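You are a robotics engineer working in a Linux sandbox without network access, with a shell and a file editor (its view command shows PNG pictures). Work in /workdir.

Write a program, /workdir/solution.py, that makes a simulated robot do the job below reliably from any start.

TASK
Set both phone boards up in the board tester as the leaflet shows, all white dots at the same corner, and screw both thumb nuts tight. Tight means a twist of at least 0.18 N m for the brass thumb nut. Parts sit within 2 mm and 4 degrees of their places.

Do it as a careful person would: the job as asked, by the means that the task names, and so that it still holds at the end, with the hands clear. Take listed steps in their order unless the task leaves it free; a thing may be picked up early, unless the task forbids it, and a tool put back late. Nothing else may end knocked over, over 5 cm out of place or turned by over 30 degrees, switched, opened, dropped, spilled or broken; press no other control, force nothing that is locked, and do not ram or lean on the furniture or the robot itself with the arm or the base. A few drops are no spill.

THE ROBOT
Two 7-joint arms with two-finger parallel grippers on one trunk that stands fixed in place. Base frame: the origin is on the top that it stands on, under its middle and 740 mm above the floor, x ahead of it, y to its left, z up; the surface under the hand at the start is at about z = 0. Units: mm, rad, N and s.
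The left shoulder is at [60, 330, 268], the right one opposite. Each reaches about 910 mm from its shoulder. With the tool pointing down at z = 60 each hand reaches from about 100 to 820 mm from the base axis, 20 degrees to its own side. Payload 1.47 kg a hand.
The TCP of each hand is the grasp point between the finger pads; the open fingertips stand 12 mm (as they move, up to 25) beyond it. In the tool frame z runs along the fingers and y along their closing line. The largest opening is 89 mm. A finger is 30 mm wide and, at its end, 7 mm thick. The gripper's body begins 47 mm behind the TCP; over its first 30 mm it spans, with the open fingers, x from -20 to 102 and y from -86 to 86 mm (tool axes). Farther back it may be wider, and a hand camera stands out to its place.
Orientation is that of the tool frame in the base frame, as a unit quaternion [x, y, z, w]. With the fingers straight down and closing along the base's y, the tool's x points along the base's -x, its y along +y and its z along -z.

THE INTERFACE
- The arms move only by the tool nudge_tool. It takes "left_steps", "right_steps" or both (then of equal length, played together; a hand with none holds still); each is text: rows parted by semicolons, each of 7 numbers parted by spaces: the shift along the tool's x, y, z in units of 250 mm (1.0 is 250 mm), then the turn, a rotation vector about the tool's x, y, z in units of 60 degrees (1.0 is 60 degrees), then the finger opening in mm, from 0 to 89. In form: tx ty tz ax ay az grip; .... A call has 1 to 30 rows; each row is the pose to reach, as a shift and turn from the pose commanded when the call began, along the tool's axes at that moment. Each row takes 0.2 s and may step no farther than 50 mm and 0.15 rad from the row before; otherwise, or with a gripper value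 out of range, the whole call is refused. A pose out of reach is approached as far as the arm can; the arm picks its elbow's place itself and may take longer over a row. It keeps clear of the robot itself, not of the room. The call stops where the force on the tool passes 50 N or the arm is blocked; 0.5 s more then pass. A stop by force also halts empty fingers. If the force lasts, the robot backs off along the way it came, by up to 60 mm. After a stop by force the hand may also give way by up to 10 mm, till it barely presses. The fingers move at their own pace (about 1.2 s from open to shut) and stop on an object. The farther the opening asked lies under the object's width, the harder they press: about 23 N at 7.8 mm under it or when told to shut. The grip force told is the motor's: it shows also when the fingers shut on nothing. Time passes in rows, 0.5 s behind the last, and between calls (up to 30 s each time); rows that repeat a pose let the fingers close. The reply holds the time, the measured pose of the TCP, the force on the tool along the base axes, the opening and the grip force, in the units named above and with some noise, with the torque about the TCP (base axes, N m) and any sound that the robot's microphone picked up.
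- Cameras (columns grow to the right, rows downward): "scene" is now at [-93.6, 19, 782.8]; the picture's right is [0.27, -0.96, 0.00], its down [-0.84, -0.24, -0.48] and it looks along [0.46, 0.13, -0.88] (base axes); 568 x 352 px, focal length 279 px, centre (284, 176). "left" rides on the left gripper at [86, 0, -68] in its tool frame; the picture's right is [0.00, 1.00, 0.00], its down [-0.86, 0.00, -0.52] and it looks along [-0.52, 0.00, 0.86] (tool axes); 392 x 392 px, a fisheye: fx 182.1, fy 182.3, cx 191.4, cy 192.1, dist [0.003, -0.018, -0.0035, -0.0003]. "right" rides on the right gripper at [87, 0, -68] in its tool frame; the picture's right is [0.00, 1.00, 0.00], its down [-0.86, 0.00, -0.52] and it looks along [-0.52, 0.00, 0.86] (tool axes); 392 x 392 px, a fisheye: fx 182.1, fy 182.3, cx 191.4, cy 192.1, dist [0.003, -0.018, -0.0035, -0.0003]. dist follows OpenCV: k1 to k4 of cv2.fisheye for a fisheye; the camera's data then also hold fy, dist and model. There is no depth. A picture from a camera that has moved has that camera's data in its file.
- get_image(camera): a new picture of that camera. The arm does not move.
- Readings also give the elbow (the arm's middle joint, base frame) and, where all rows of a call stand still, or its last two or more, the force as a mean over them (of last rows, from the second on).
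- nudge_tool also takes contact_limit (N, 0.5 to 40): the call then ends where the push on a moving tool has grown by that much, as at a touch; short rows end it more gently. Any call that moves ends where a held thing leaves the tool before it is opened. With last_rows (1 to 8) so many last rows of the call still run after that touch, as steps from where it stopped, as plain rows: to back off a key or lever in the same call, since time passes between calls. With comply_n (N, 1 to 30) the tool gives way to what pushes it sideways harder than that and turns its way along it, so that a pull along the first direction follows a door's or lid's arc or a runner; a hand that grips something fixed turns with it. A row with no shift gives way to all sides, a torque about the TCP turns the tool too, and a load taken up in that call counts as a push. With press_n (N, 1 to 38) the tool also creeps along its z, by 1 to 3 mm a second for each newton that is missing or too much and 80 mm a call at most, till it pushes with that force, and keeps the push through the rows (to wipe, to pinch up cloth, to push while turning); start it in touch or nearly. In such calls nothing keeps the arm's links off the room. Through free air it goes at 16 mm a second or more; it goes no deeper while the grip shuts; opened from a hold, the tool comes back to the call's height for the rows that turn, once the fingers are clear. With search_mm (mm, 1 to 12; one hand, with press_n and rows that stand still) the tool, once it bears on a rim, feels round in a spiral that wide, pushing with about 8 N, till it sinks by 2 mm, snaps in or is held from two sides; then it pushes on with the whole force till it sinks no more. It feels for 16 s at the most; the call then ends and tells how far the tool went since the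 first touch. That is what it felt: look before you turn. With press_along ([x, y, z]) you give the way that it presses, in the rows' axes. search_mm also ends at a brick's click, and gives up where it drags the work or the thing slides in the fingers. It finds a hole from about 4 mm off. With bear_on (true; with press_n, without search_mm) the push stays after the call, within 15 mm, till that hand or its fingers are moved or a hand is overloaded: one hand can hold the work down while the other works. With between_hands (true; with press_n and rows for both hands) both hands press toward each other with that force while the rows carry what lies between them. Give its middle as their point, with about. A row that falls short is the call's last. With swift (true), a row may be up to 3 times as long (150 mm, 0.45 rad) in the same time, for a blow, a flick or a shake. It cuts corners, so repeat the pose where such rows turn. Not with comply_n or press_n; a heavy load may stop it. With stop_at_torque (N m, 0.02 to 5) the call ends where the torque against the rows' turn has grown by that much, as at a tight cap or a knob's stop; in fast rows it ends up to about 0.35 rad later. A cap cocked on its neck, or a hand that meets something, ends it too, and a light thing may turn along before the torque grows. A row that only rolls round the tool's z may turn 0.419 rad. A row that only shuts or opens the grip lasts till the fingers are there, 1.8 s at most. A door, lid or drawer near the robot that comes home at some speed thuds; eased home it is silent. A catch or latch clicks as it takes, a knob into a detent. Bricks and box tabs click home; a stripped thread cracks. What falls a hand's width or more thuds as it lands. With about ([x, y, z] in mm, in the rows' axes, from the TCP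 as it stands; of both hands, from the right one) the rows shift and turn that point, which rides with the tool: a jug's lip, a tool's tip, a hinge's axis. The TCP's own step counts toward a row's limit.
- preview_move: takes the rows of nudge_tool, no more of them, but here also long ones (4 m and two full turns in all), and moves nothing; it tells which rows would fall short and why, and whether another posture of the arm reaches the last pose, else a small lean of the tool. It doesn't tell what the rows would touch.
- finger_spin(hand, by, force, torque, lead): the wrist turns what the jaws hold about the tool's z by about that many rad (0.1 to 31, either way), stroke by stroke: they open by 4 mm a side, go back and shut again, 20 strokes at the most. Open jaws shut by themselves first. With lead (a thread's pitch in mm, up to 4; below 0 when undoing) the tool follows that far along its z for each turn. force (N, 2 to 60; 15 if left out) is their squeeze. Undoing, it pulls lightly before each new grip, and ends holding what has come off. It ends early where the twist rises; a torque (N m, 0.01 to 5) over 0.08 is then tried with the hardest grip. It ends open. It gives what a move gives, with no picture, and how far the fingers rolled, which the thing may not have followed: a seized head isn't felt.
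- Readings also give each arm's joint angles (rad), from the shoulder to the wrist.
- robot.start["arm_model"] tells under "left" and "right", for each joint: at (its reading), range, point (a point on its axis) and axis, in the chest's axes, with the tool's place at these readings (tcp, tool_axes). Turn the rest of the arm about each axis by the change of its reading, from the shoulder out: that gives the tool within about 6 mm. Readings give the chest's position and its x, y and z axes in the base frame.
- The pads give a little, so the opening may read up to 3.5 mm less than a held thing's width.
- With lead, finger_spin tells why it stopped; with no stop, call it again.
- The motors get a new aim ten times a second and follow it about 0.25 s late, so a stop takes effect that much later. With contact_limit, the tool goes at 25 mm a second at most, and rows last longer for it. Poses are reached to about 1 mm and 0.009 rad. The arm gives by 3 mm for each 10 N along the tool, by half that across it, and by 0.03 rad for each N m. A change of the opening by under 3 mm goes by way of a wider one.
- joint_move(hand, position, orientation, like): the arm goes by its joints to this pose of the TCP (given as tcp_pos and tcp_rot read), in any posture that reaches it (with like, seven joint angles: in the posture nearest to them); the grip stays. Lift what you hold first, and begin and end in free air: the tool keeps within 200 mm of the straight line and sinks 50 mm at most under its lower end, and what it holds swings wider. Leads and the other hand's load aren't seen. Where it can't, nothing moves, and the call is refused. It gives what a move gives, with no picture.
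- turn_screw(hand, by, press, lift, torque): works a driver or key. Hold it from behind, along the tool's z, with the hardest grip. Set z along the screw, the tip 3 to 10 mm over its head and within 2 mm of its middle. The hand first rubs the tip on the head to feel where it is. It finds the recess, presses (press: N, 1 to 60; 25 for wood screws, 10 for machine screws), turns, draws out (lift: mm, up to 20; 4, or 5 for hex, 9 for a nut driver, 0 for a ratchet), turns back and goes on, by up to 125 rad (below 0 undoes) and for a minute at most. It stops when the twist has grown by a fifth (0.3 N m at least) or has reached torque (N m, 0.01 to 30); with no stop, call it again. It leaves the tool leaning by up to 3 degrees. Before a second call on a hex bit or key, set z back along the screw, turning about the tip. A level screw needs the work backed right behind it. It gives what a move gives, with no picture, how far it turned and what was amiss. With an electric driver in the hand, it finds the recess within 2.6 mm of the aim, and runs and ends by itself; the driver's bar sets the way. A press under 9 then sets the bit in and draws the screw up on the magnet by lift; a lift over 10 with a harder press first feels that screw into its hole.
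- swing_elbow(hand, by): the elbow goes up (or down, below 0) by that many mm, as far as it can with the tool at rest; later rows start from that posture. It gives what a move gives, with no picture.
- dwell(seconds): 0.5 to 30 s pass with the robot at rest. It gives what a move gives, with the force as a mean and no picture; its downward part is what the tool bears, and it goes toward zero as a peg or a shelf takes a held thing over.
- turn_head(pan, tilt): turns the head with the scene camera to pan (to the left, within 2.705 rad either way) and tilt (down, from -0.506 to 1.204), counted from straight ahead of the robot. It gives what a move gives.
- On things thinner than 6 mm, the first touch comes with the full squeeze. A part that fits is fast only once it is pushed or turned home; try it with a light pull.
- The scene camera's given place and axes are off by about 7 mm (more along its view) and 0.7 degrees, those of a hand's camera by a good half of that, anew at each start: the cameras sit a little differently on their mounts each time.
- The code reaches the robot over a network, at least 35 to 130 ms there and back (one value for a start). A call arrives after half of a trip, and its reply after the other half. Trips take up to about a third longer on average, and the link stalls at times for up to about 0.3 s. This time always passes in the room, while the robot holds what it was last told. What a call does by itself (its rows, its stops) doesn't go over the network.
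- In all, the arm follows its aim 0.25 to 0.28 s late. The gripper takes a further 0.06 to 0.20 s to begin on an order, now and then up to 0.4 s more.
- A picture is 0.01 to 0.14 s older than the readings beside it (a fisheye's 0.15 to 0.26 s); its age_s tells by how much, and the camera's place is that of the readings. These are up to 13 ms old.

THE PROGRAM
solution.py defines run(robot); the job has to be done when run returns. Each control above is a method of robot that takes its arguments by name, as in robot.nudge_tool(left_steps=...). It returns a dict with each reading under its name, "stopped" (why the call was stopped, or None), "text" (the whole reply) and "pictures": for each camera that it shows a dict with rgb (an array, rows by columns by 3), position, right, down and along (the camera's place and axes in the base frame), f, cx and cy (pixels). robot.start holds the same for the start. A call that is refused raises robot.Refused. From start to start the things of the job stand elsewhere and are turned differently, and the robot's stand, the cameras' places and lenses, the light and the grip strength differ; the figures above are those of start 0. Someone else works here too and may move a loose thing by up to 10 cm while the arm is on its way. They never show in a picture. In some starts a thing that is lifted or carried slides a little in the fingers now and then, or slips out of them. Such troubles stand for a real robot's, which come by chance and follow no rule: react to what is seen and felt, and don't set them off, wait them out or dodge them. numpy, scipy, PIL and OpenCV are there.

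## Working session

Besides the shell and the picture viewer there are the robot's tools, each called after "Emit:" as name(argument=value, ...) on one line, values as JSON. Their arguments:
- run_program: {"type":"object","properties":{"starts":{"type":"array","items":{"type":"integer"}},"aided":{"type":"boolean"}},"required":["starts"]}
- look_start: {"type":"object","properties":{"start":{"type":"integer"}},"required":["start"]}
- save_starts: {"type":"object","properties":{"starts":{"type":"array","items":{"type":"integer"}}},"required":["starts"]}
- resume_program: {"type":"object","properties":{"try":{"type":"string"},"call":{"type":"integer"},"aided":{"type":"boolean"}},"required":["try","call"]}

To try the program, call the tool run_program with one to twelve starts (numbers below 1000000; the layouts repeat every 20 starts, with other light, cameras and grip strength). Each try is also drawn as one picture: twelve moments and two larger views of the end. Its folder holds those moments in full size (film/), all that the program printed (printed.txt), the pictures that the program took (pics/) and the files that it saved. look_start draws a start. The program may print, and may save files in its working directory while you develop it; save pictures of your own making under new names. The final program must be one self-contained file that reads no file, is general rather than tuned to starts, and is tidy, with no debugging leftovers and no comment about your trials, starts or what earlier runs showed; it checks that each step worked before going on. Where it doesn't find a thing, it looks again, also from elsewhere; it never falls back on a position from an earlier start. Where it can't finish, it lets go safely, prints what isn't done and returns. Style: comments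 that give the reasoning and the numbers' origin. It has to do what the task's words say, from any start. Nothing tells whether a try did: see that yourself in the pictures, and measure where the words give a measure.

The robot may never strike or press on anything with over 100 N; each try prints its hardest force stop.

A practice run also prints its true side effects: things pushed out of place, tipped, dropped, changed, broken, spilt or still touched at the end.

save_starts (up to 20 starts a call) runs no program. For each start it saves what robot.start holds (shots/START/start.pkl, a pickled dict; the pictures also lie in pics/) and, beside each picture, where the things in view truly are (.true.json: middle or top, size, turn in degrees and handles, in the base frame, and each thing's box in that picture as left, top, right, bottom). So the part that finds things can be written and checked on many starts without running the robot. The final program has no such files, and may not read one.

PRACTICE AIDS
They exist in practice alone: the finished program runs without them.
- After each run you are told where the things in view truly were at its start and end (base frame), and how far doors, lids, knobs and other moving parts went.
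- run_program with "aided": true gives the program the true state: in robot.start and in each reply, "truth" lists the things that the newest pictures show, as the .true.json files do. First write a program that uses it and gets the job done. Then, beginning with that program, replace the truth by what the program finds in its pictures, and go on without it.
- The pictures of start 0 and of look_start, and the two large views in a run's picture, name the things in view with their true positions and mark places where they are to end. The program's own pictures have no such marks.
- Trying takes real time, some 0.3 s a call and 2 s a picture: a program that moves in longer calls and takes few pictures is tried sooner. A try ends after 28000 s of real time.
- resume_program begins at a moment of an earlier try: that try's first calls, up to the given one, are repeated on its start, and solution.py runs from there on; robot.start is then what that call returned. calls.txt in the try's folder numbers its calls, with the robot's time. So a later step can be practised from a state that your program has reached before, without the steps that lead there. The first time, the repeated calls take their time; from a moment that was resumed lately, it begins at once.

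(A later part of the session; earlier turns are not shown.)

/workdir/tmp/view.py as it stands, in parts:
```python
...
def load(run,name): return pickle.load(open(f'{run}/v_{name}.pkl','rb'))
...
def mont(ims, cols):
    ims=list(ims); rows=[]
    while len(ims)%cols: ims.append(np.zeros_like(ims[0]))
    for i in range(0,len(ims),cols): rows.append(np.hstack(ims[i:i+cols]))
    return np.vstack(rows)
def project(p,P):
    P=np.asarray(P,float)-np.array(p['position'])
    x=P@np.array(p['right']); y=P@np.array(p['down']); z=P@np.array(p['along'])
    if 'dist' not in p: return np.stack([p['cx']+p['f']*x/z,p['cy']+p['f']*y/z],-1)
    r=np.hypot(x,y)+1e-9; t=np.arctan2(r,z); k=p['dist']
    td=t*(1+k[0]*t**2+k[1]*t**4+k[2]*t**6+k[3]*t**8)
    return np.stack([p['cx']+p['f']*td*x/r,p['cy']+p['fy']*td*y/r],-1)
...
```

Emit:
run_program(starts=[17,5], aided=true)

```text
start 17: the program ran to its end; ended at 100 s after 268 calls; force stops 0; side effects: none; picture: runs/006_start17/film.png
truly, at the start (base frame, mm): tester base middle [336.0, 132.0, 29.0], turned -118.0 degrees; locating plate middle [287.0, 378.0, 22.0], turned -97.0 degrees; signal board middle [362.0, -43.0, 19.0], turned -95.0 degrees; pin plate middle [372.0, 368.0, 22.0], turned -97.0 degrees; logic board middle [290.0, -36.0, 19.0], turned -95.0 degrees; pressure plate middle [203.0, 388.0, 21.0], turned -97.0 degrees; brass thumb nut middle [388.0, -151.0, 12.0], turned 118.0 degrees; brass thumb nut middle [405.0, -82.0, 12.0], turned -87.0 degrees; board tester leaflet middle [559.0, 51.0, 133.0], turned -95.0 degrees; board rest middle [324.0, -68.0, 9.0], turned -95.0 degrees; insulating tape middle [610.0, -350.0, 10.0], turned -90.0 degrees; plate rest middle [287.0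, 378.0, 9.0], turned -97.0 degrees
truly, at the end (base frame, mm): tester base middle [336.0, 132.0, 29.0], turned -118.0 degrees; locating plate middle [287.0, 378.0, 22.0], turned -97.0 degrees; signal board middle [362.0, -43.0, 19.0], turned -95.0 degrees; pin plate middle [372.0, 368.0, 22.0], turned -97.0 degrees; logic board middle [290.0, -36.0, 19.0], turned -95.0 degrees; pressure plate middle [203.0, 388.0, 21.0], turned -97.0 degrees; brass thumb nut middle [388.0, -151.0, 12.0], turned 118.0 degrees; brass thumb nut middle [405.0, -82.0, 12.0], turned -87.0 degrees; plate rest middle [287.0, 378.0, 9.0], turned -97.0 degrees; board tester leaflet middle [559.0, 51.0, 133.0], turned -95.0 degrees; enamel mug middle [600.0, 650.0, 40.0], turned 60.0 degrees; insulating tape middle [610.0, -350.0, 10.0], turned -90.0 degrees; board rest middle [324.0, -68.0, 9.0], turned -95.0 degrees
], [0.0, 1.0, 0.0], [0.0, 0.0, 1.0]]
head pan, tilt: [0.349, 1.051]
7 -101.0 rows: offset; columns: lean y 0,15,30,45,-15; lean x 15,30; (15,30),(30,30)
   0 [' - ', ' - ', ' - ', ' - ', ' - ', ' - ', ' - ', ' - ', ' - ']
   -25 [' - ', ' - ', ' - ', ' - ', ' - ', ' - ', ' - ', ' - ', ' - ']
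   -45 [' - ', ' - ', ' - ', ' - ', ' - ', ' - ', ' - ', ' - ', 'OK ']
   45 [' - ', ' - ', ' - ', ' - ', 'alt', 'OK ', 'OK ', ' - ', 'OK ']
[-0.49  0.1  -0.87] [-0.1  -0.49 -0.87]
7 79.0 rows: offset; columns: lean y 0,15,30,45,-15; lean x 15,30; (15,30),(30,30)
   0 [' - ', ' - ', ' - ', ' - ', ' - ', ' - ', ' - ', ' - ', ' - ']
   -25 [' - ', ' - ', ' - ', ' - ', ' - ', ' - ', ' - ', ' - ', 'OK ']
   -45 [' - ', 'alt', 'OK ', 'OK ', ' - ', 'OK ', 'OK ', 'OK ', 'OK ']
   45 [' - ', ' - ', ' - ', ' - ', ' - ', ' - ', ' - ', ' - ', ' - ']
[-0.49  0.1  -0.87] [ 0.1   0.49 -0.87]
15 -90.0 rows: offset; columns: lean y 0,15,30,45,-15; lean x 15,30; (15,30),(30,30)
   0 [' - ', 'OK ', 'OK ', 'OK ', ' - ', 'OK ', 'OK ', 'OK ', 'OK ']
   -25 ['alt', 'OK ', 'OK ', 'OK ', ' - ', 'OK ', 'OK ', 'OK ', 'OK ']
   -45 ['alt', 'OK ', 'OK ', 'OK ', 'alt', 'OK ', 'OK ', 'OK ', 'OK ']
   45 [' - ', ' - ', ' - ', ' - ', ' - ', 'OK ', 'OK ', 'OK ', 'OK ']
[-0.5  -0.   -0.87] [ 0.   -0.5  -0.87]
15 90.0 rows: offset; columns: lean y 0,15,30,45,-15; lean x 15,30; (15,30),(30,30)
   0 [' - ', ' - ', ' - ', ' - ', 'OK ', 'OK ', 'OK ', 'OK ', 'OK ']
   -25 [' - ', ' - ', ' - ', ' - ', ' - ', 'OK ', 'OK ', 'OK ', 'OK ']
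   -45 [' - ', ' - ', ' - ', 'OK ', ' - ', 'OK ', 'OK ', 'OK ', 'OK ']
   45 ['alt', 'alt', ' - ', ' - ', 'OK ', 'OK ', 'OK ', 'OK ', 'OK ']
[-0.5   0.   -0.87] [ 0.    0.5  -0.87]
17 -97.0 rows: offset; columns: lean y 0,15,30,45,-15; lean x 15,30; (15,30),(30,30)
   0 ['alt', 'OK ', 'OK ', 'OK ', ' - ', 'OK ', 'OK ', 'OK ', 'OK ']
   -25 ['alt', 'OK ', 'OK ', 'OK ', 'alt', 'OK ', 'OK ', 'OK ', 'OK ']
   -45 ['OK ', 'OK ', 'OK ', 'OK ', 'alt', 'OK ', 'OK ', 'OK ', 'OK ']
   45 [' - ', ' - ', ' - ', 'OK ', ' - ', 'OK ', 'OK ', 'OK ', 'OK ']
[-0.5   0.06 -0.87] [-0.06 -0.5  -0.87]
17 83.0 rows: offset; columns: lean y 0,15,30,45,-15; lean x 15,30; (15,30),(30,30)
   0 ['alt', ' - ', ' - ', ' - ', 'OK ', 'OK ', 'OK ', 'OK ', 'OK ']
   -25 [' - ', ' - ', ' - ', ' - ', 'OK ', 'OK ', 'OK ', ' - ', 'OK ']
   -45 [' - ', ' - ', ' - ', ' - ', ' - ', 'OK ', 'OK ', ' - ', 'OK ']
   45 ['OK ', 'alt', 'alt', ' - ', 'OK ', 'OK ', 'OK ', 'OK ', 'OK ']
[-0.5   0.06 -0.87] [ 0.06  0.5  -0.87]

start 5: the program ran to its end; ended at 59 s after 35 calls; force stops 0; side effects: none; picture: runs/006_start5/film.png
truly, at the start (base frame, mm): tester base middle [398.0, 79.0, 29.0], turned 173.0 degrees; locating plate middle [409.0, 235.0, 22.0], turned -95.0 degrees; signal board middle [464.0, -45.0, 19.0], turned -65.0 degrees; pin plate middle [494.0, 228.0, 22.0], turned -95.0 degrees; logic board middle [398.0, -76.0, 19.0], turned -65.0 degrees; pressure plate middle [325.0, 243.0, 21.0], turned -95.0 degrees; brass thumb nut middle [205.0, -55.0, 8.0], turned -102.0 degrees; brass thumb nut middle [533.0, -56.0, 13.0], turned 108.0 degrees; board rest middle [443.0, -86.0, 9.0], turned -65.0 degrees; plate rest middle [409.0, 235.0, 9.0], turned -95.0 degrees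; board tester leaflet middle [658.0, 35.0, 133.0], turned -89.0 degrees; insulating tape middle [660.0, -400.0, 10.0], turned -90.0 degrees
truly, at the end (base frame, mm): tester base middle [398.0, 79.0, 29.0], turned 173.0 degrees; locating plate middle [409.0, 235.0, 22.0], turned -95.0 degrees; signal board middle [464.0, -45.0, 19.0], turned -65.0 degrees; pin plate middle [494.0, 228.0, 22.0], turned -95.0 degrees; logic board middle [398.0, -76.0, 19.0], turned -65.0 degrees; pressure plate middle [325.0, 243.0, 21.0], turned -95.0 degrees; brass thumb nut middle [205.0, -55.0, 8.0], turned -102.0 degrees; brass thumb nut middle [533.0, -56.0, 13.0], turned 108.0 degrees; plate rest middle [409.0, 235.0, 9.0], turned -95.0 degrees; enamel mug middle [650.0, 600.0, 40.0], turned 60.0 degrees; board rest middle [443.0, -86.0, 9.0], turned -65.0 degrees; insulating tape middle [660.0, -400.0, 10.0], turned -90.0 degrees; board tester leaflet middle [664.0, 35.0, 133.0], turned -88.0 degrees
[{'name': 'brass thumb nut', 'centre': [205.0, -55.0, 8.0], 'size': [26.0, 26.0, 15.0], 'yaw': -102.0, 'tilt': 0, 'foot_top_z': [0.0, 15.0]}, {'name': 'brass thumb nut', 'centre': [533.0, -56.0, 13.0], 'size': [26.0, 26.0, 15.0], 'yaw': 108.0, 'tilt': 90, 'foot_top_z': [-3.0, 29.0]}]
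up_0 [205. -91.  44.] [-0.1 -0.1 -1.1] None [1.703, -0.346, -1.265, 3.149, -0.716, -0.127, -0.428]
up_1 [216. -55.  68.] [ 1.7  1.1 -0.7] None [1.604, -0.061, -0.702, 2.604, 0.307, 0.813, 0.67]
nut1_0 [533. -20.  49.] [-1.1  0.8 -1.4] None [1.176, 0.88, -0.641, 1.473, 0.131, 1.201, 2.166]
nut1_1 [533. -62.  74.] [ 0.1  0.6 -1.4] None [0.942, 0.456, -0.52, 2.009, 0.682, 0.731, 1.539]
nut1_2 [532. -56.  74.] [ 0.4 -1.8 -1. ] None [0.504, 0.382, 0.037, 2.063, -0.168, 0.567, -2.463]
nut1_3 [532. -50.  74.] [0.7 1.1 0.7] None [0.749, 0.529, -0.157, 1.778, -0.171, 0.948, -1.026]
nut1_4 [532. -57.  74.] [-0.2 -1.5  0.1] None [1.152, 0.475, -0.674, 2.049, 0.599, 0.641, 2.356]
```

```bash
cd /workdir; ls runs; cut -c1-400 runs/*_start17/printed.txt | grep -v '^left_\|^right_\|^chest'; head -3 runs/*_start5/printed.txt
```

```text
002_start0
003_start0
004_start0
005_start0
006_start17
006_start5
[{'name': 'brass thumb nut', 'centre': [388.0, -151.0, 12.0], 'size': [26.0, 26.0, 15.0], 'yaw': 118.0, 'tilt': 50, 'foot_top_z': [-6.0, 29.0]}, {'name': 'brass thumb nut', 'centre': [405.0, -82.0, 12.0], 'size': [26.0, 26.0, 15.0], 'yaw': -87.0, 'tilt': 55, 'foot_top_z': [-6.0, 29.0]}]
nut0_0 [ 388. -115.   48.] [-1.1 -0.5 -0.6] None [0.464, 0.295, 0.284, 2.246, -0.494, 0.998, 2.669]
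nut0_1 [ 388. -157.   73.] [-1.  -1.1  1.3] None [0.393, -0.079, 0.026, 2.667, 0.48, 0.504, 1.574]
nut0_2 [ 387. -151.   73.] [ 0.5 -0.8 -0.7] None [0.721, -0.089, -0.216, 2.702, -0.243, 0.403, -2.421]
nut0_3 [ 387. -145.   73.] [ 0.1 -0.8  0.6] None [0.56, 0.042, 0.049, 2.48, -0.325, 0.754, -0.881]
nut0_4 [ 387. -152.   73.] [-0.4 -0.2 -0.1] None [0.286, -0.096, 0.209, 2.71, 0.216, 0.391, 2.567]
nut1_0 [405. -46.  48.] [1.5 0.3 0.2] None [0.503, 0.475, 0.351, 1.981, -0.506, 1.131, 2.737]
nut1_1 [405. -88.  73.] [ 0.7  0.3 -0.3] None [0.265, 0.068, 0.293, 2.512, 0.415, 0.473, 1.761]
nut1_2 [404. -82.  73.] [-0.1 -0.1 -0.3] None [0.295, 0.07, 0.344, 2.512, -0.264, 0.457, -2.272]
nut1_3 [404. -76.  73.] [-0.2  1.   0.9] None [0.321, 0.216, 0.408, 2.262, -0.398, 0.85, -0.73]
nut1_4 [404. -83.  73.] [0.2 0.5 0.8] None [0.244, 0.054, 0.367, 2.541, 0.056, 0.4, 2.829]
t: 85.2
left hand out of reach, approached as far as the arm can: row 1
head pan, tilt: [0.349, 1.051]
7 -101.0 rows: offset; columns: lean y 0,15,30,45,-15; lean x 15,30; (15,30),(30,30)
   0 [' - ', ' - ', ' - ', ' - ', ' - ', ' - ', ' - ', ' - ', ' - ']
   -25 [' - ', ' - ', ' - ', ' - ', ' - ', ' - ', ' - ', ' - ', ' - ']
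   -45 [' - ', ' - ', ' - ', ' - ', ' - ', ' - ', ' - ', ' - ', 'OK ']
   45 [' - ', ' - ', ' - ', ' - ', 'alt', 'OK ', 'OK ', ' - ', 'OK ']
[-0.49  0.1  -0.87] [-0.1  -0.49 -0.87]
7 79.0 rows: offset; columns: lean y 0,15,30,45,-15; lean x 15,30; (15,30),(30,30)
   0 [' - ', ' - ', ' - ', ' - ', ' - ', ' - ', ' - ', ' - ', ' - ']
   -25 [' - ', ' - ', ' - ', ' - ', ' - ', ' - ', ' - ', ' - ', 'OK ']
   -45 [' - ', 'alt', 'OK ', 'OK ', ' - ', 'OK ', 'OK ', 'OK ', 'OK ']
   45 [' - ', ' - ', ' - ', ' - ', ' - ', ' - ', ' - ', ' - ', ' - ']
[-0.49  0.1  -0.87] [ 0.1   0.49 -0.87]
15 -90.0 rows: offset; columns: lean y 0,15,30,45,-15; lean x 15,30; (15,30),(30,30)
   0 [' - ', 'OK ', 'OK ', 'OK ', ' - ', 'OK ', 'OK ', 'OK ', 'OK ']
   -25 ['alt', 'OK ', 'OK ', 'OK ', ' - ', 'OK ', 'OK ', 'OK ', 'OK ']
   -45 ['alt', 'OK ', 'OK ', 'OK ', 'alt', 'OK ', 'OK ', 'OK ', 'OK ']
   45 [' - ', ' - ', ' - ', ' - ', ' - ', 'OK ', 'OK ', 'OK ', 'OK ']
[-0.5  -0.   -0.87] [ 0.   -0.5  -0.87]
15 90.0 rows: offset; columns: lean y 0,15,30,45,-15; lean x 15,30; (15,30),(30,30)
   0 [' - ', ' - ', ' - ', ' - ', 'OK ', 'OK ', 'OK ', 'OK ', 'OK ']
   -25 [' - ', ' - ', ' - ', ' - ', ' - ', 'OK ', 'OK ', 'OK ', 'OK ']
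   -45 [' - ', ' - ', ' - ', 'OK ', ' - ', 'OK ', 'OK ', 'OK ', 'OK ']
   45 ['alt', 'alt', ' - ', ' - ', 'OK ', 'OK ', 'OK ', 'OK ', 'OK ']
[-0.5   0.   -0.87] [ 0.    0.5  -0.87]
17 -97.0 rows: offset; columns: lean y 0,15,30,45,-15; lean x 15,30; (15,30),(30,30)
   0 ['alt', 'OK ', 'OK ', 'OK ', ' - ', 'OK ', 'OK ', 'OK ', 'OK ']
   -25 ['alt', 'OK ', 'OK ', 'OK ', 'alt', 'OK ', 'OK ', 'OK ', 'OK ']
   -45 ['OK ', 'OK ', 'OK ', 'OK ', 'alt', 'OK ', 'OK ', 'OK ', 'OK ']
   45 [' - ', ' - ', ' - ', 'OK ', ' - ', 'OK ', 'OK ', 'OK ', 'OK ']
[-0.5   0.06 -0.87] [-0.06 -0.5  -0.87]
17 83.0 rows: offset; columns: lean y 0,15,30,45,-15; lean x 15,30; (15,30),(30,30)
   0 ['alt', ' - ', ' - ', ' - ', 'OK ', 'OK ', 'OK ', 'OK ', 'OK ']
   -25 [' - ', ' - ', ' - ', ' - ', 'OK ', 'OK ', 'OK ', ' - ', 'OK ']
   -45 [' - ', ' - ', ' - ', ' - ', ' - ', 'OK ', 'OK ', ' - ', 'OK ']
   45 ['OK ', 'alt', 'alt', ' - ', 'OK ', 'OK ', 'OK ', 'OK ', 'OK ']
[-0.5   0.06 -0.87] [ 0.06  0.5  -0.87]
[{'name': 'brass thumb nut', 'centre': [205.0, -55.0, 8.0], 'size': [26.0, 26.0, 15.0], 'yaw': -102.0, 'tilt': 0, 'foot_top_z': [0.0, 15.0]}, {'name': 'brass thumb nut', 'centre': [533.0, -56.0, 13.0], 'size': [26.0, 26.0, 15.0], 'yaw': 108.0, 'tilt': 90, 'foot_top_z': [-3.0, 29.0]}]
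up_0 [205. -91.  44.] [-0.1 -0.1 -1.1] None [1.703, -0.346, -1.265, 3.149, -0.716, -0.127, -0.428]
up_1 [216. -55.  68.] [ 1.7  1.1 -0.7] None [1.604, -0.061, -0.702, 2.604, 0.307, 0.813, 0.67]
```

```bash
cd /workdir; python3 -c "
import sys; sys.path.insert(0,'tmp')
from view import *
def crop(r,n,c,w=70,h=70,s=4.5):
    p=load(r,n)['pic']; u,v=project(p,c).astype(int)
    im=cv2.copyMakeBorder(p['rgb'][...,::-1],200,200,200,200,0)[v+200-h//2:v+200+h//2,u+200-w//2:u+200+w//2]
    return cv2.resize(im,None,fx=s,fy=s,interpolation=cv2.INTER_CUBIC)[::-1,::-1]
a='runs/006_start17'; b='runs/006_start5'
ims=[crop(a,'nut0_%d'%k,[388,-151,12]) for k in range(5)]+[crop(a,'nut1_%d'%k,[405,-82,12]) for k in range(5)]+[crop(b,'nut1_%d'%k,[533,-56,13]) for k in range(5)]+[crop(b,'up_%d'%k,[205,-55,8]) for k in range(2)]
cv2.imwrite('tmp/a.png',mont(ims,5))
"
```

```text
(no output)
```

View /workdir/tmp/a.png

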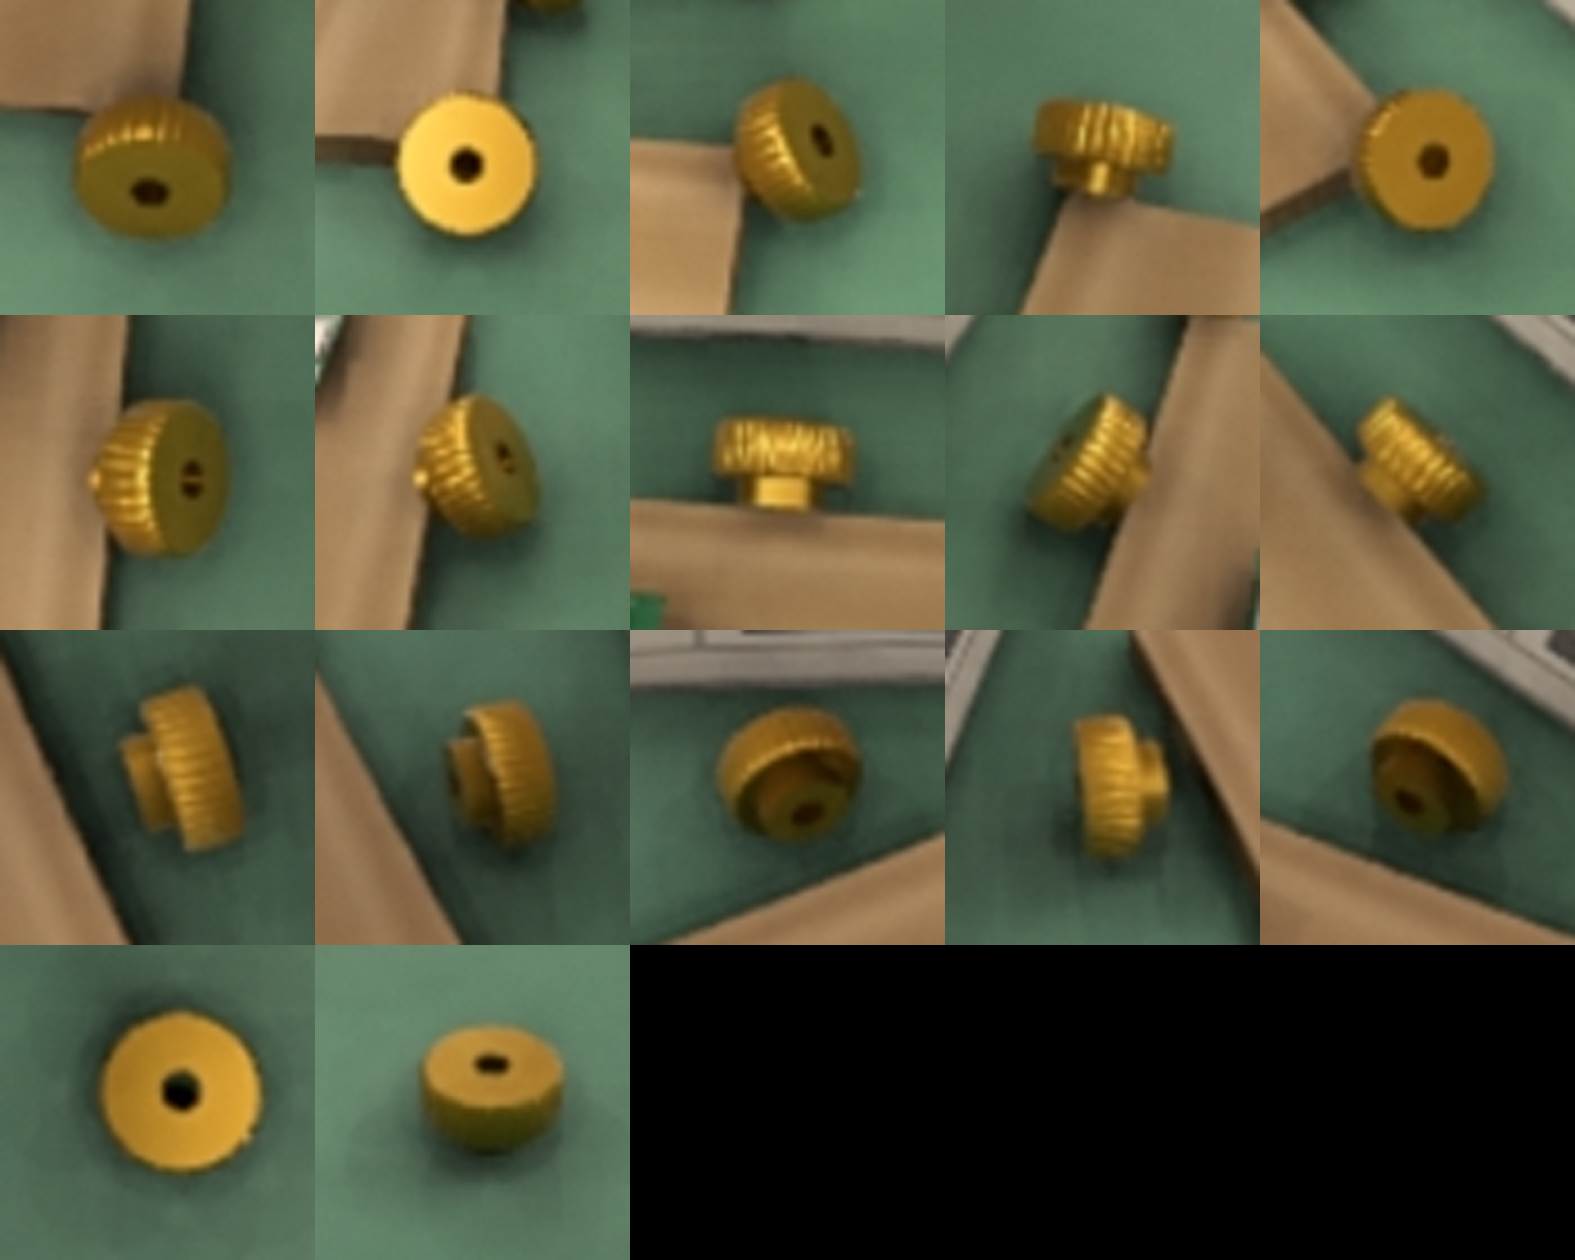

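```bash
cd /workdir; cat > tmp/col.py <<'E'
import sys; sys.path.insert(0,'tmp')
from view import *
import json
L=json.load(open('tmp/layouts.json'))
pts={'base':('tester base',0,22,19.5),'black':('locating plate',0,0,23),'orange':('pin plate',-5,0,23),'red':('pressure plate',30,0,25),'blue':('logic board',-26,0,19),'copper':('logic board',-14,0,20),'silver':('signal board',-14,0,20),'pcb':('signal board',-27,0,19),'nut':('nut0',6,6,7),'wood':('board rest',30,0,9),'wood2':('plate rest',0,42,9)}
S={k:[] for k in pts}; S['table']=[]; S['white']=[]
for s in range(20):
    d=pickle.load(open(f'shots/{s}/start.pkl','rb'))
    for h in ['left','right']:
        p=d['pictures'][h]; im=p['rgb'].astype(float)
        f=im[:230].reshape(-1,3); g=f[(f[:,1]>1.12*f[:,0])&(f[:,1]>0.95*f[:,2])&(f[:,1]>50)]
        tb=np.median(g,0); S['table'].append(tb); w=np.median(im[335:365,160:220].reshape(-1,3),0); S['white'].append(w/tb*[100,160,130])
        for k,(n,x,y,z) in pts.items():
            c=L[str(s)][n]; a=np.radians(c[3]); P=[c[0]+x*np.cos(a)-y*np.sin(a),c[1]+x*np.sin(a)+y*np.cos(a),z+(c[2] if k=='nut' else 0)]
            u,v=project(p,P)
            if np.hypot(u-191,v-192)<135 and v<215: S[k].append(im[int(round(v)),int(round(u))]/tb*[100,160,130])
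np.set_printoptions(precision=2,suppress=True,linewidth=150)
for k,v in S.items():
    v=np.array(v); c=v/v.sum(1)[:,None]
    print(k,len(v),'med',np.median(v,0).round(),'r',np.percentile(c[:,0],[5,50,95]),'g',np.percentile(c[:,1],[5,50,95]),'b',np.percentile(c[:,2],[5,50,95]),'sum',np.percentile(v.sum(1),[5,50,95]).round())
ims=[pickle.load(open(f'shots/{s}/start.pkl','rb'))['pictures'][h]['rgb'][...,::-1][:300] for s in [2,4,5,6,10,13,16,19] for h in ['left','right']]
cv2.imwrite('tmp/a.png',mont(ims,4))
E
python3 tmp/col.py
```

```text
base 20 med [138. 156. 152.] r [0.3  0.31 0.31] g [0.35 0.35 0.35] b [0.34 0.34 0.35] sum [404. 446. 596.]
black 17 med [59. 66. 68.] r [0.3  0.3  0.31] g [0.34 0.35 0.35] b [0.35 0.35 0.35] sum [177. 193. 209.]
orange 20 med [179. 110.  43.] r [0.51 0.54 0.55] g [0.33 0.33 0.34] b [0.12 0.13 0.15] sum [318. 332. 360.]
red 8 med [194.  52.  41.] r [0.64 0.68 0.7 ] g [0.17 0.18 0.19] b [0.13 0.14 0.16] sum [252. 292. 324.]
blue 23 med [ 58.  79. 131.] r [0.16 0.23 0.33] g [0.28 0.29 0.34] b [0.33 0.49 0.56] sum [221. 275. 370.]
copper 24 med [161. 131. 115.] r [0.33 0.41 0.43] g [0.3  0.32 0.33] b [0.24 0.27 0.36] sum [311. 402. 483.]
silver 33 med [163. 180. 162.] r [0.31 0.32 0.33] g [0.35 0.35 0.37] b [0.31 0.32 0.33] sum [427. 505. 621.]
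pcb 33 med [ 77. 112.  78.] r [0.21 0.28 0.36] g [0.37 0.42 0.47] b [0.27 0.3  0.33] sum [208. 266. 358.]
nut 13 med [153. 134.  59.] r [0.3  0.44 0.47] g [0.39 0.4  0.41] b [0.13 0.16 0.29] sum [245. 346. 605.]
wood 27 med [175. 166. 119.] r [0.38 0.38 0.39] g [0.36 0.36 0.36] b [0.25 0.26 0.26] sum [419. 461. 495.]
wood2 19 med [144. 134. 100.] r [0.38 0.38 0.39] g [0.35 0.36 0.36] b [0.25 0.26 0.26] sum [353. 378. 419.]
table 40 med [ 93. 130. 106.] r [0.26 0.28 0.3 ] g [0.39 0.4  0.4 ] b [0.31 0.33 0.35] sum [272. 328. 385.]
white 40 med [209. 238. 230.] r [0.31 0.31 0.32] g [0.35 0.35 0.35] b [0.33 0.34 0.34] sum [594. 676. 852.]
```

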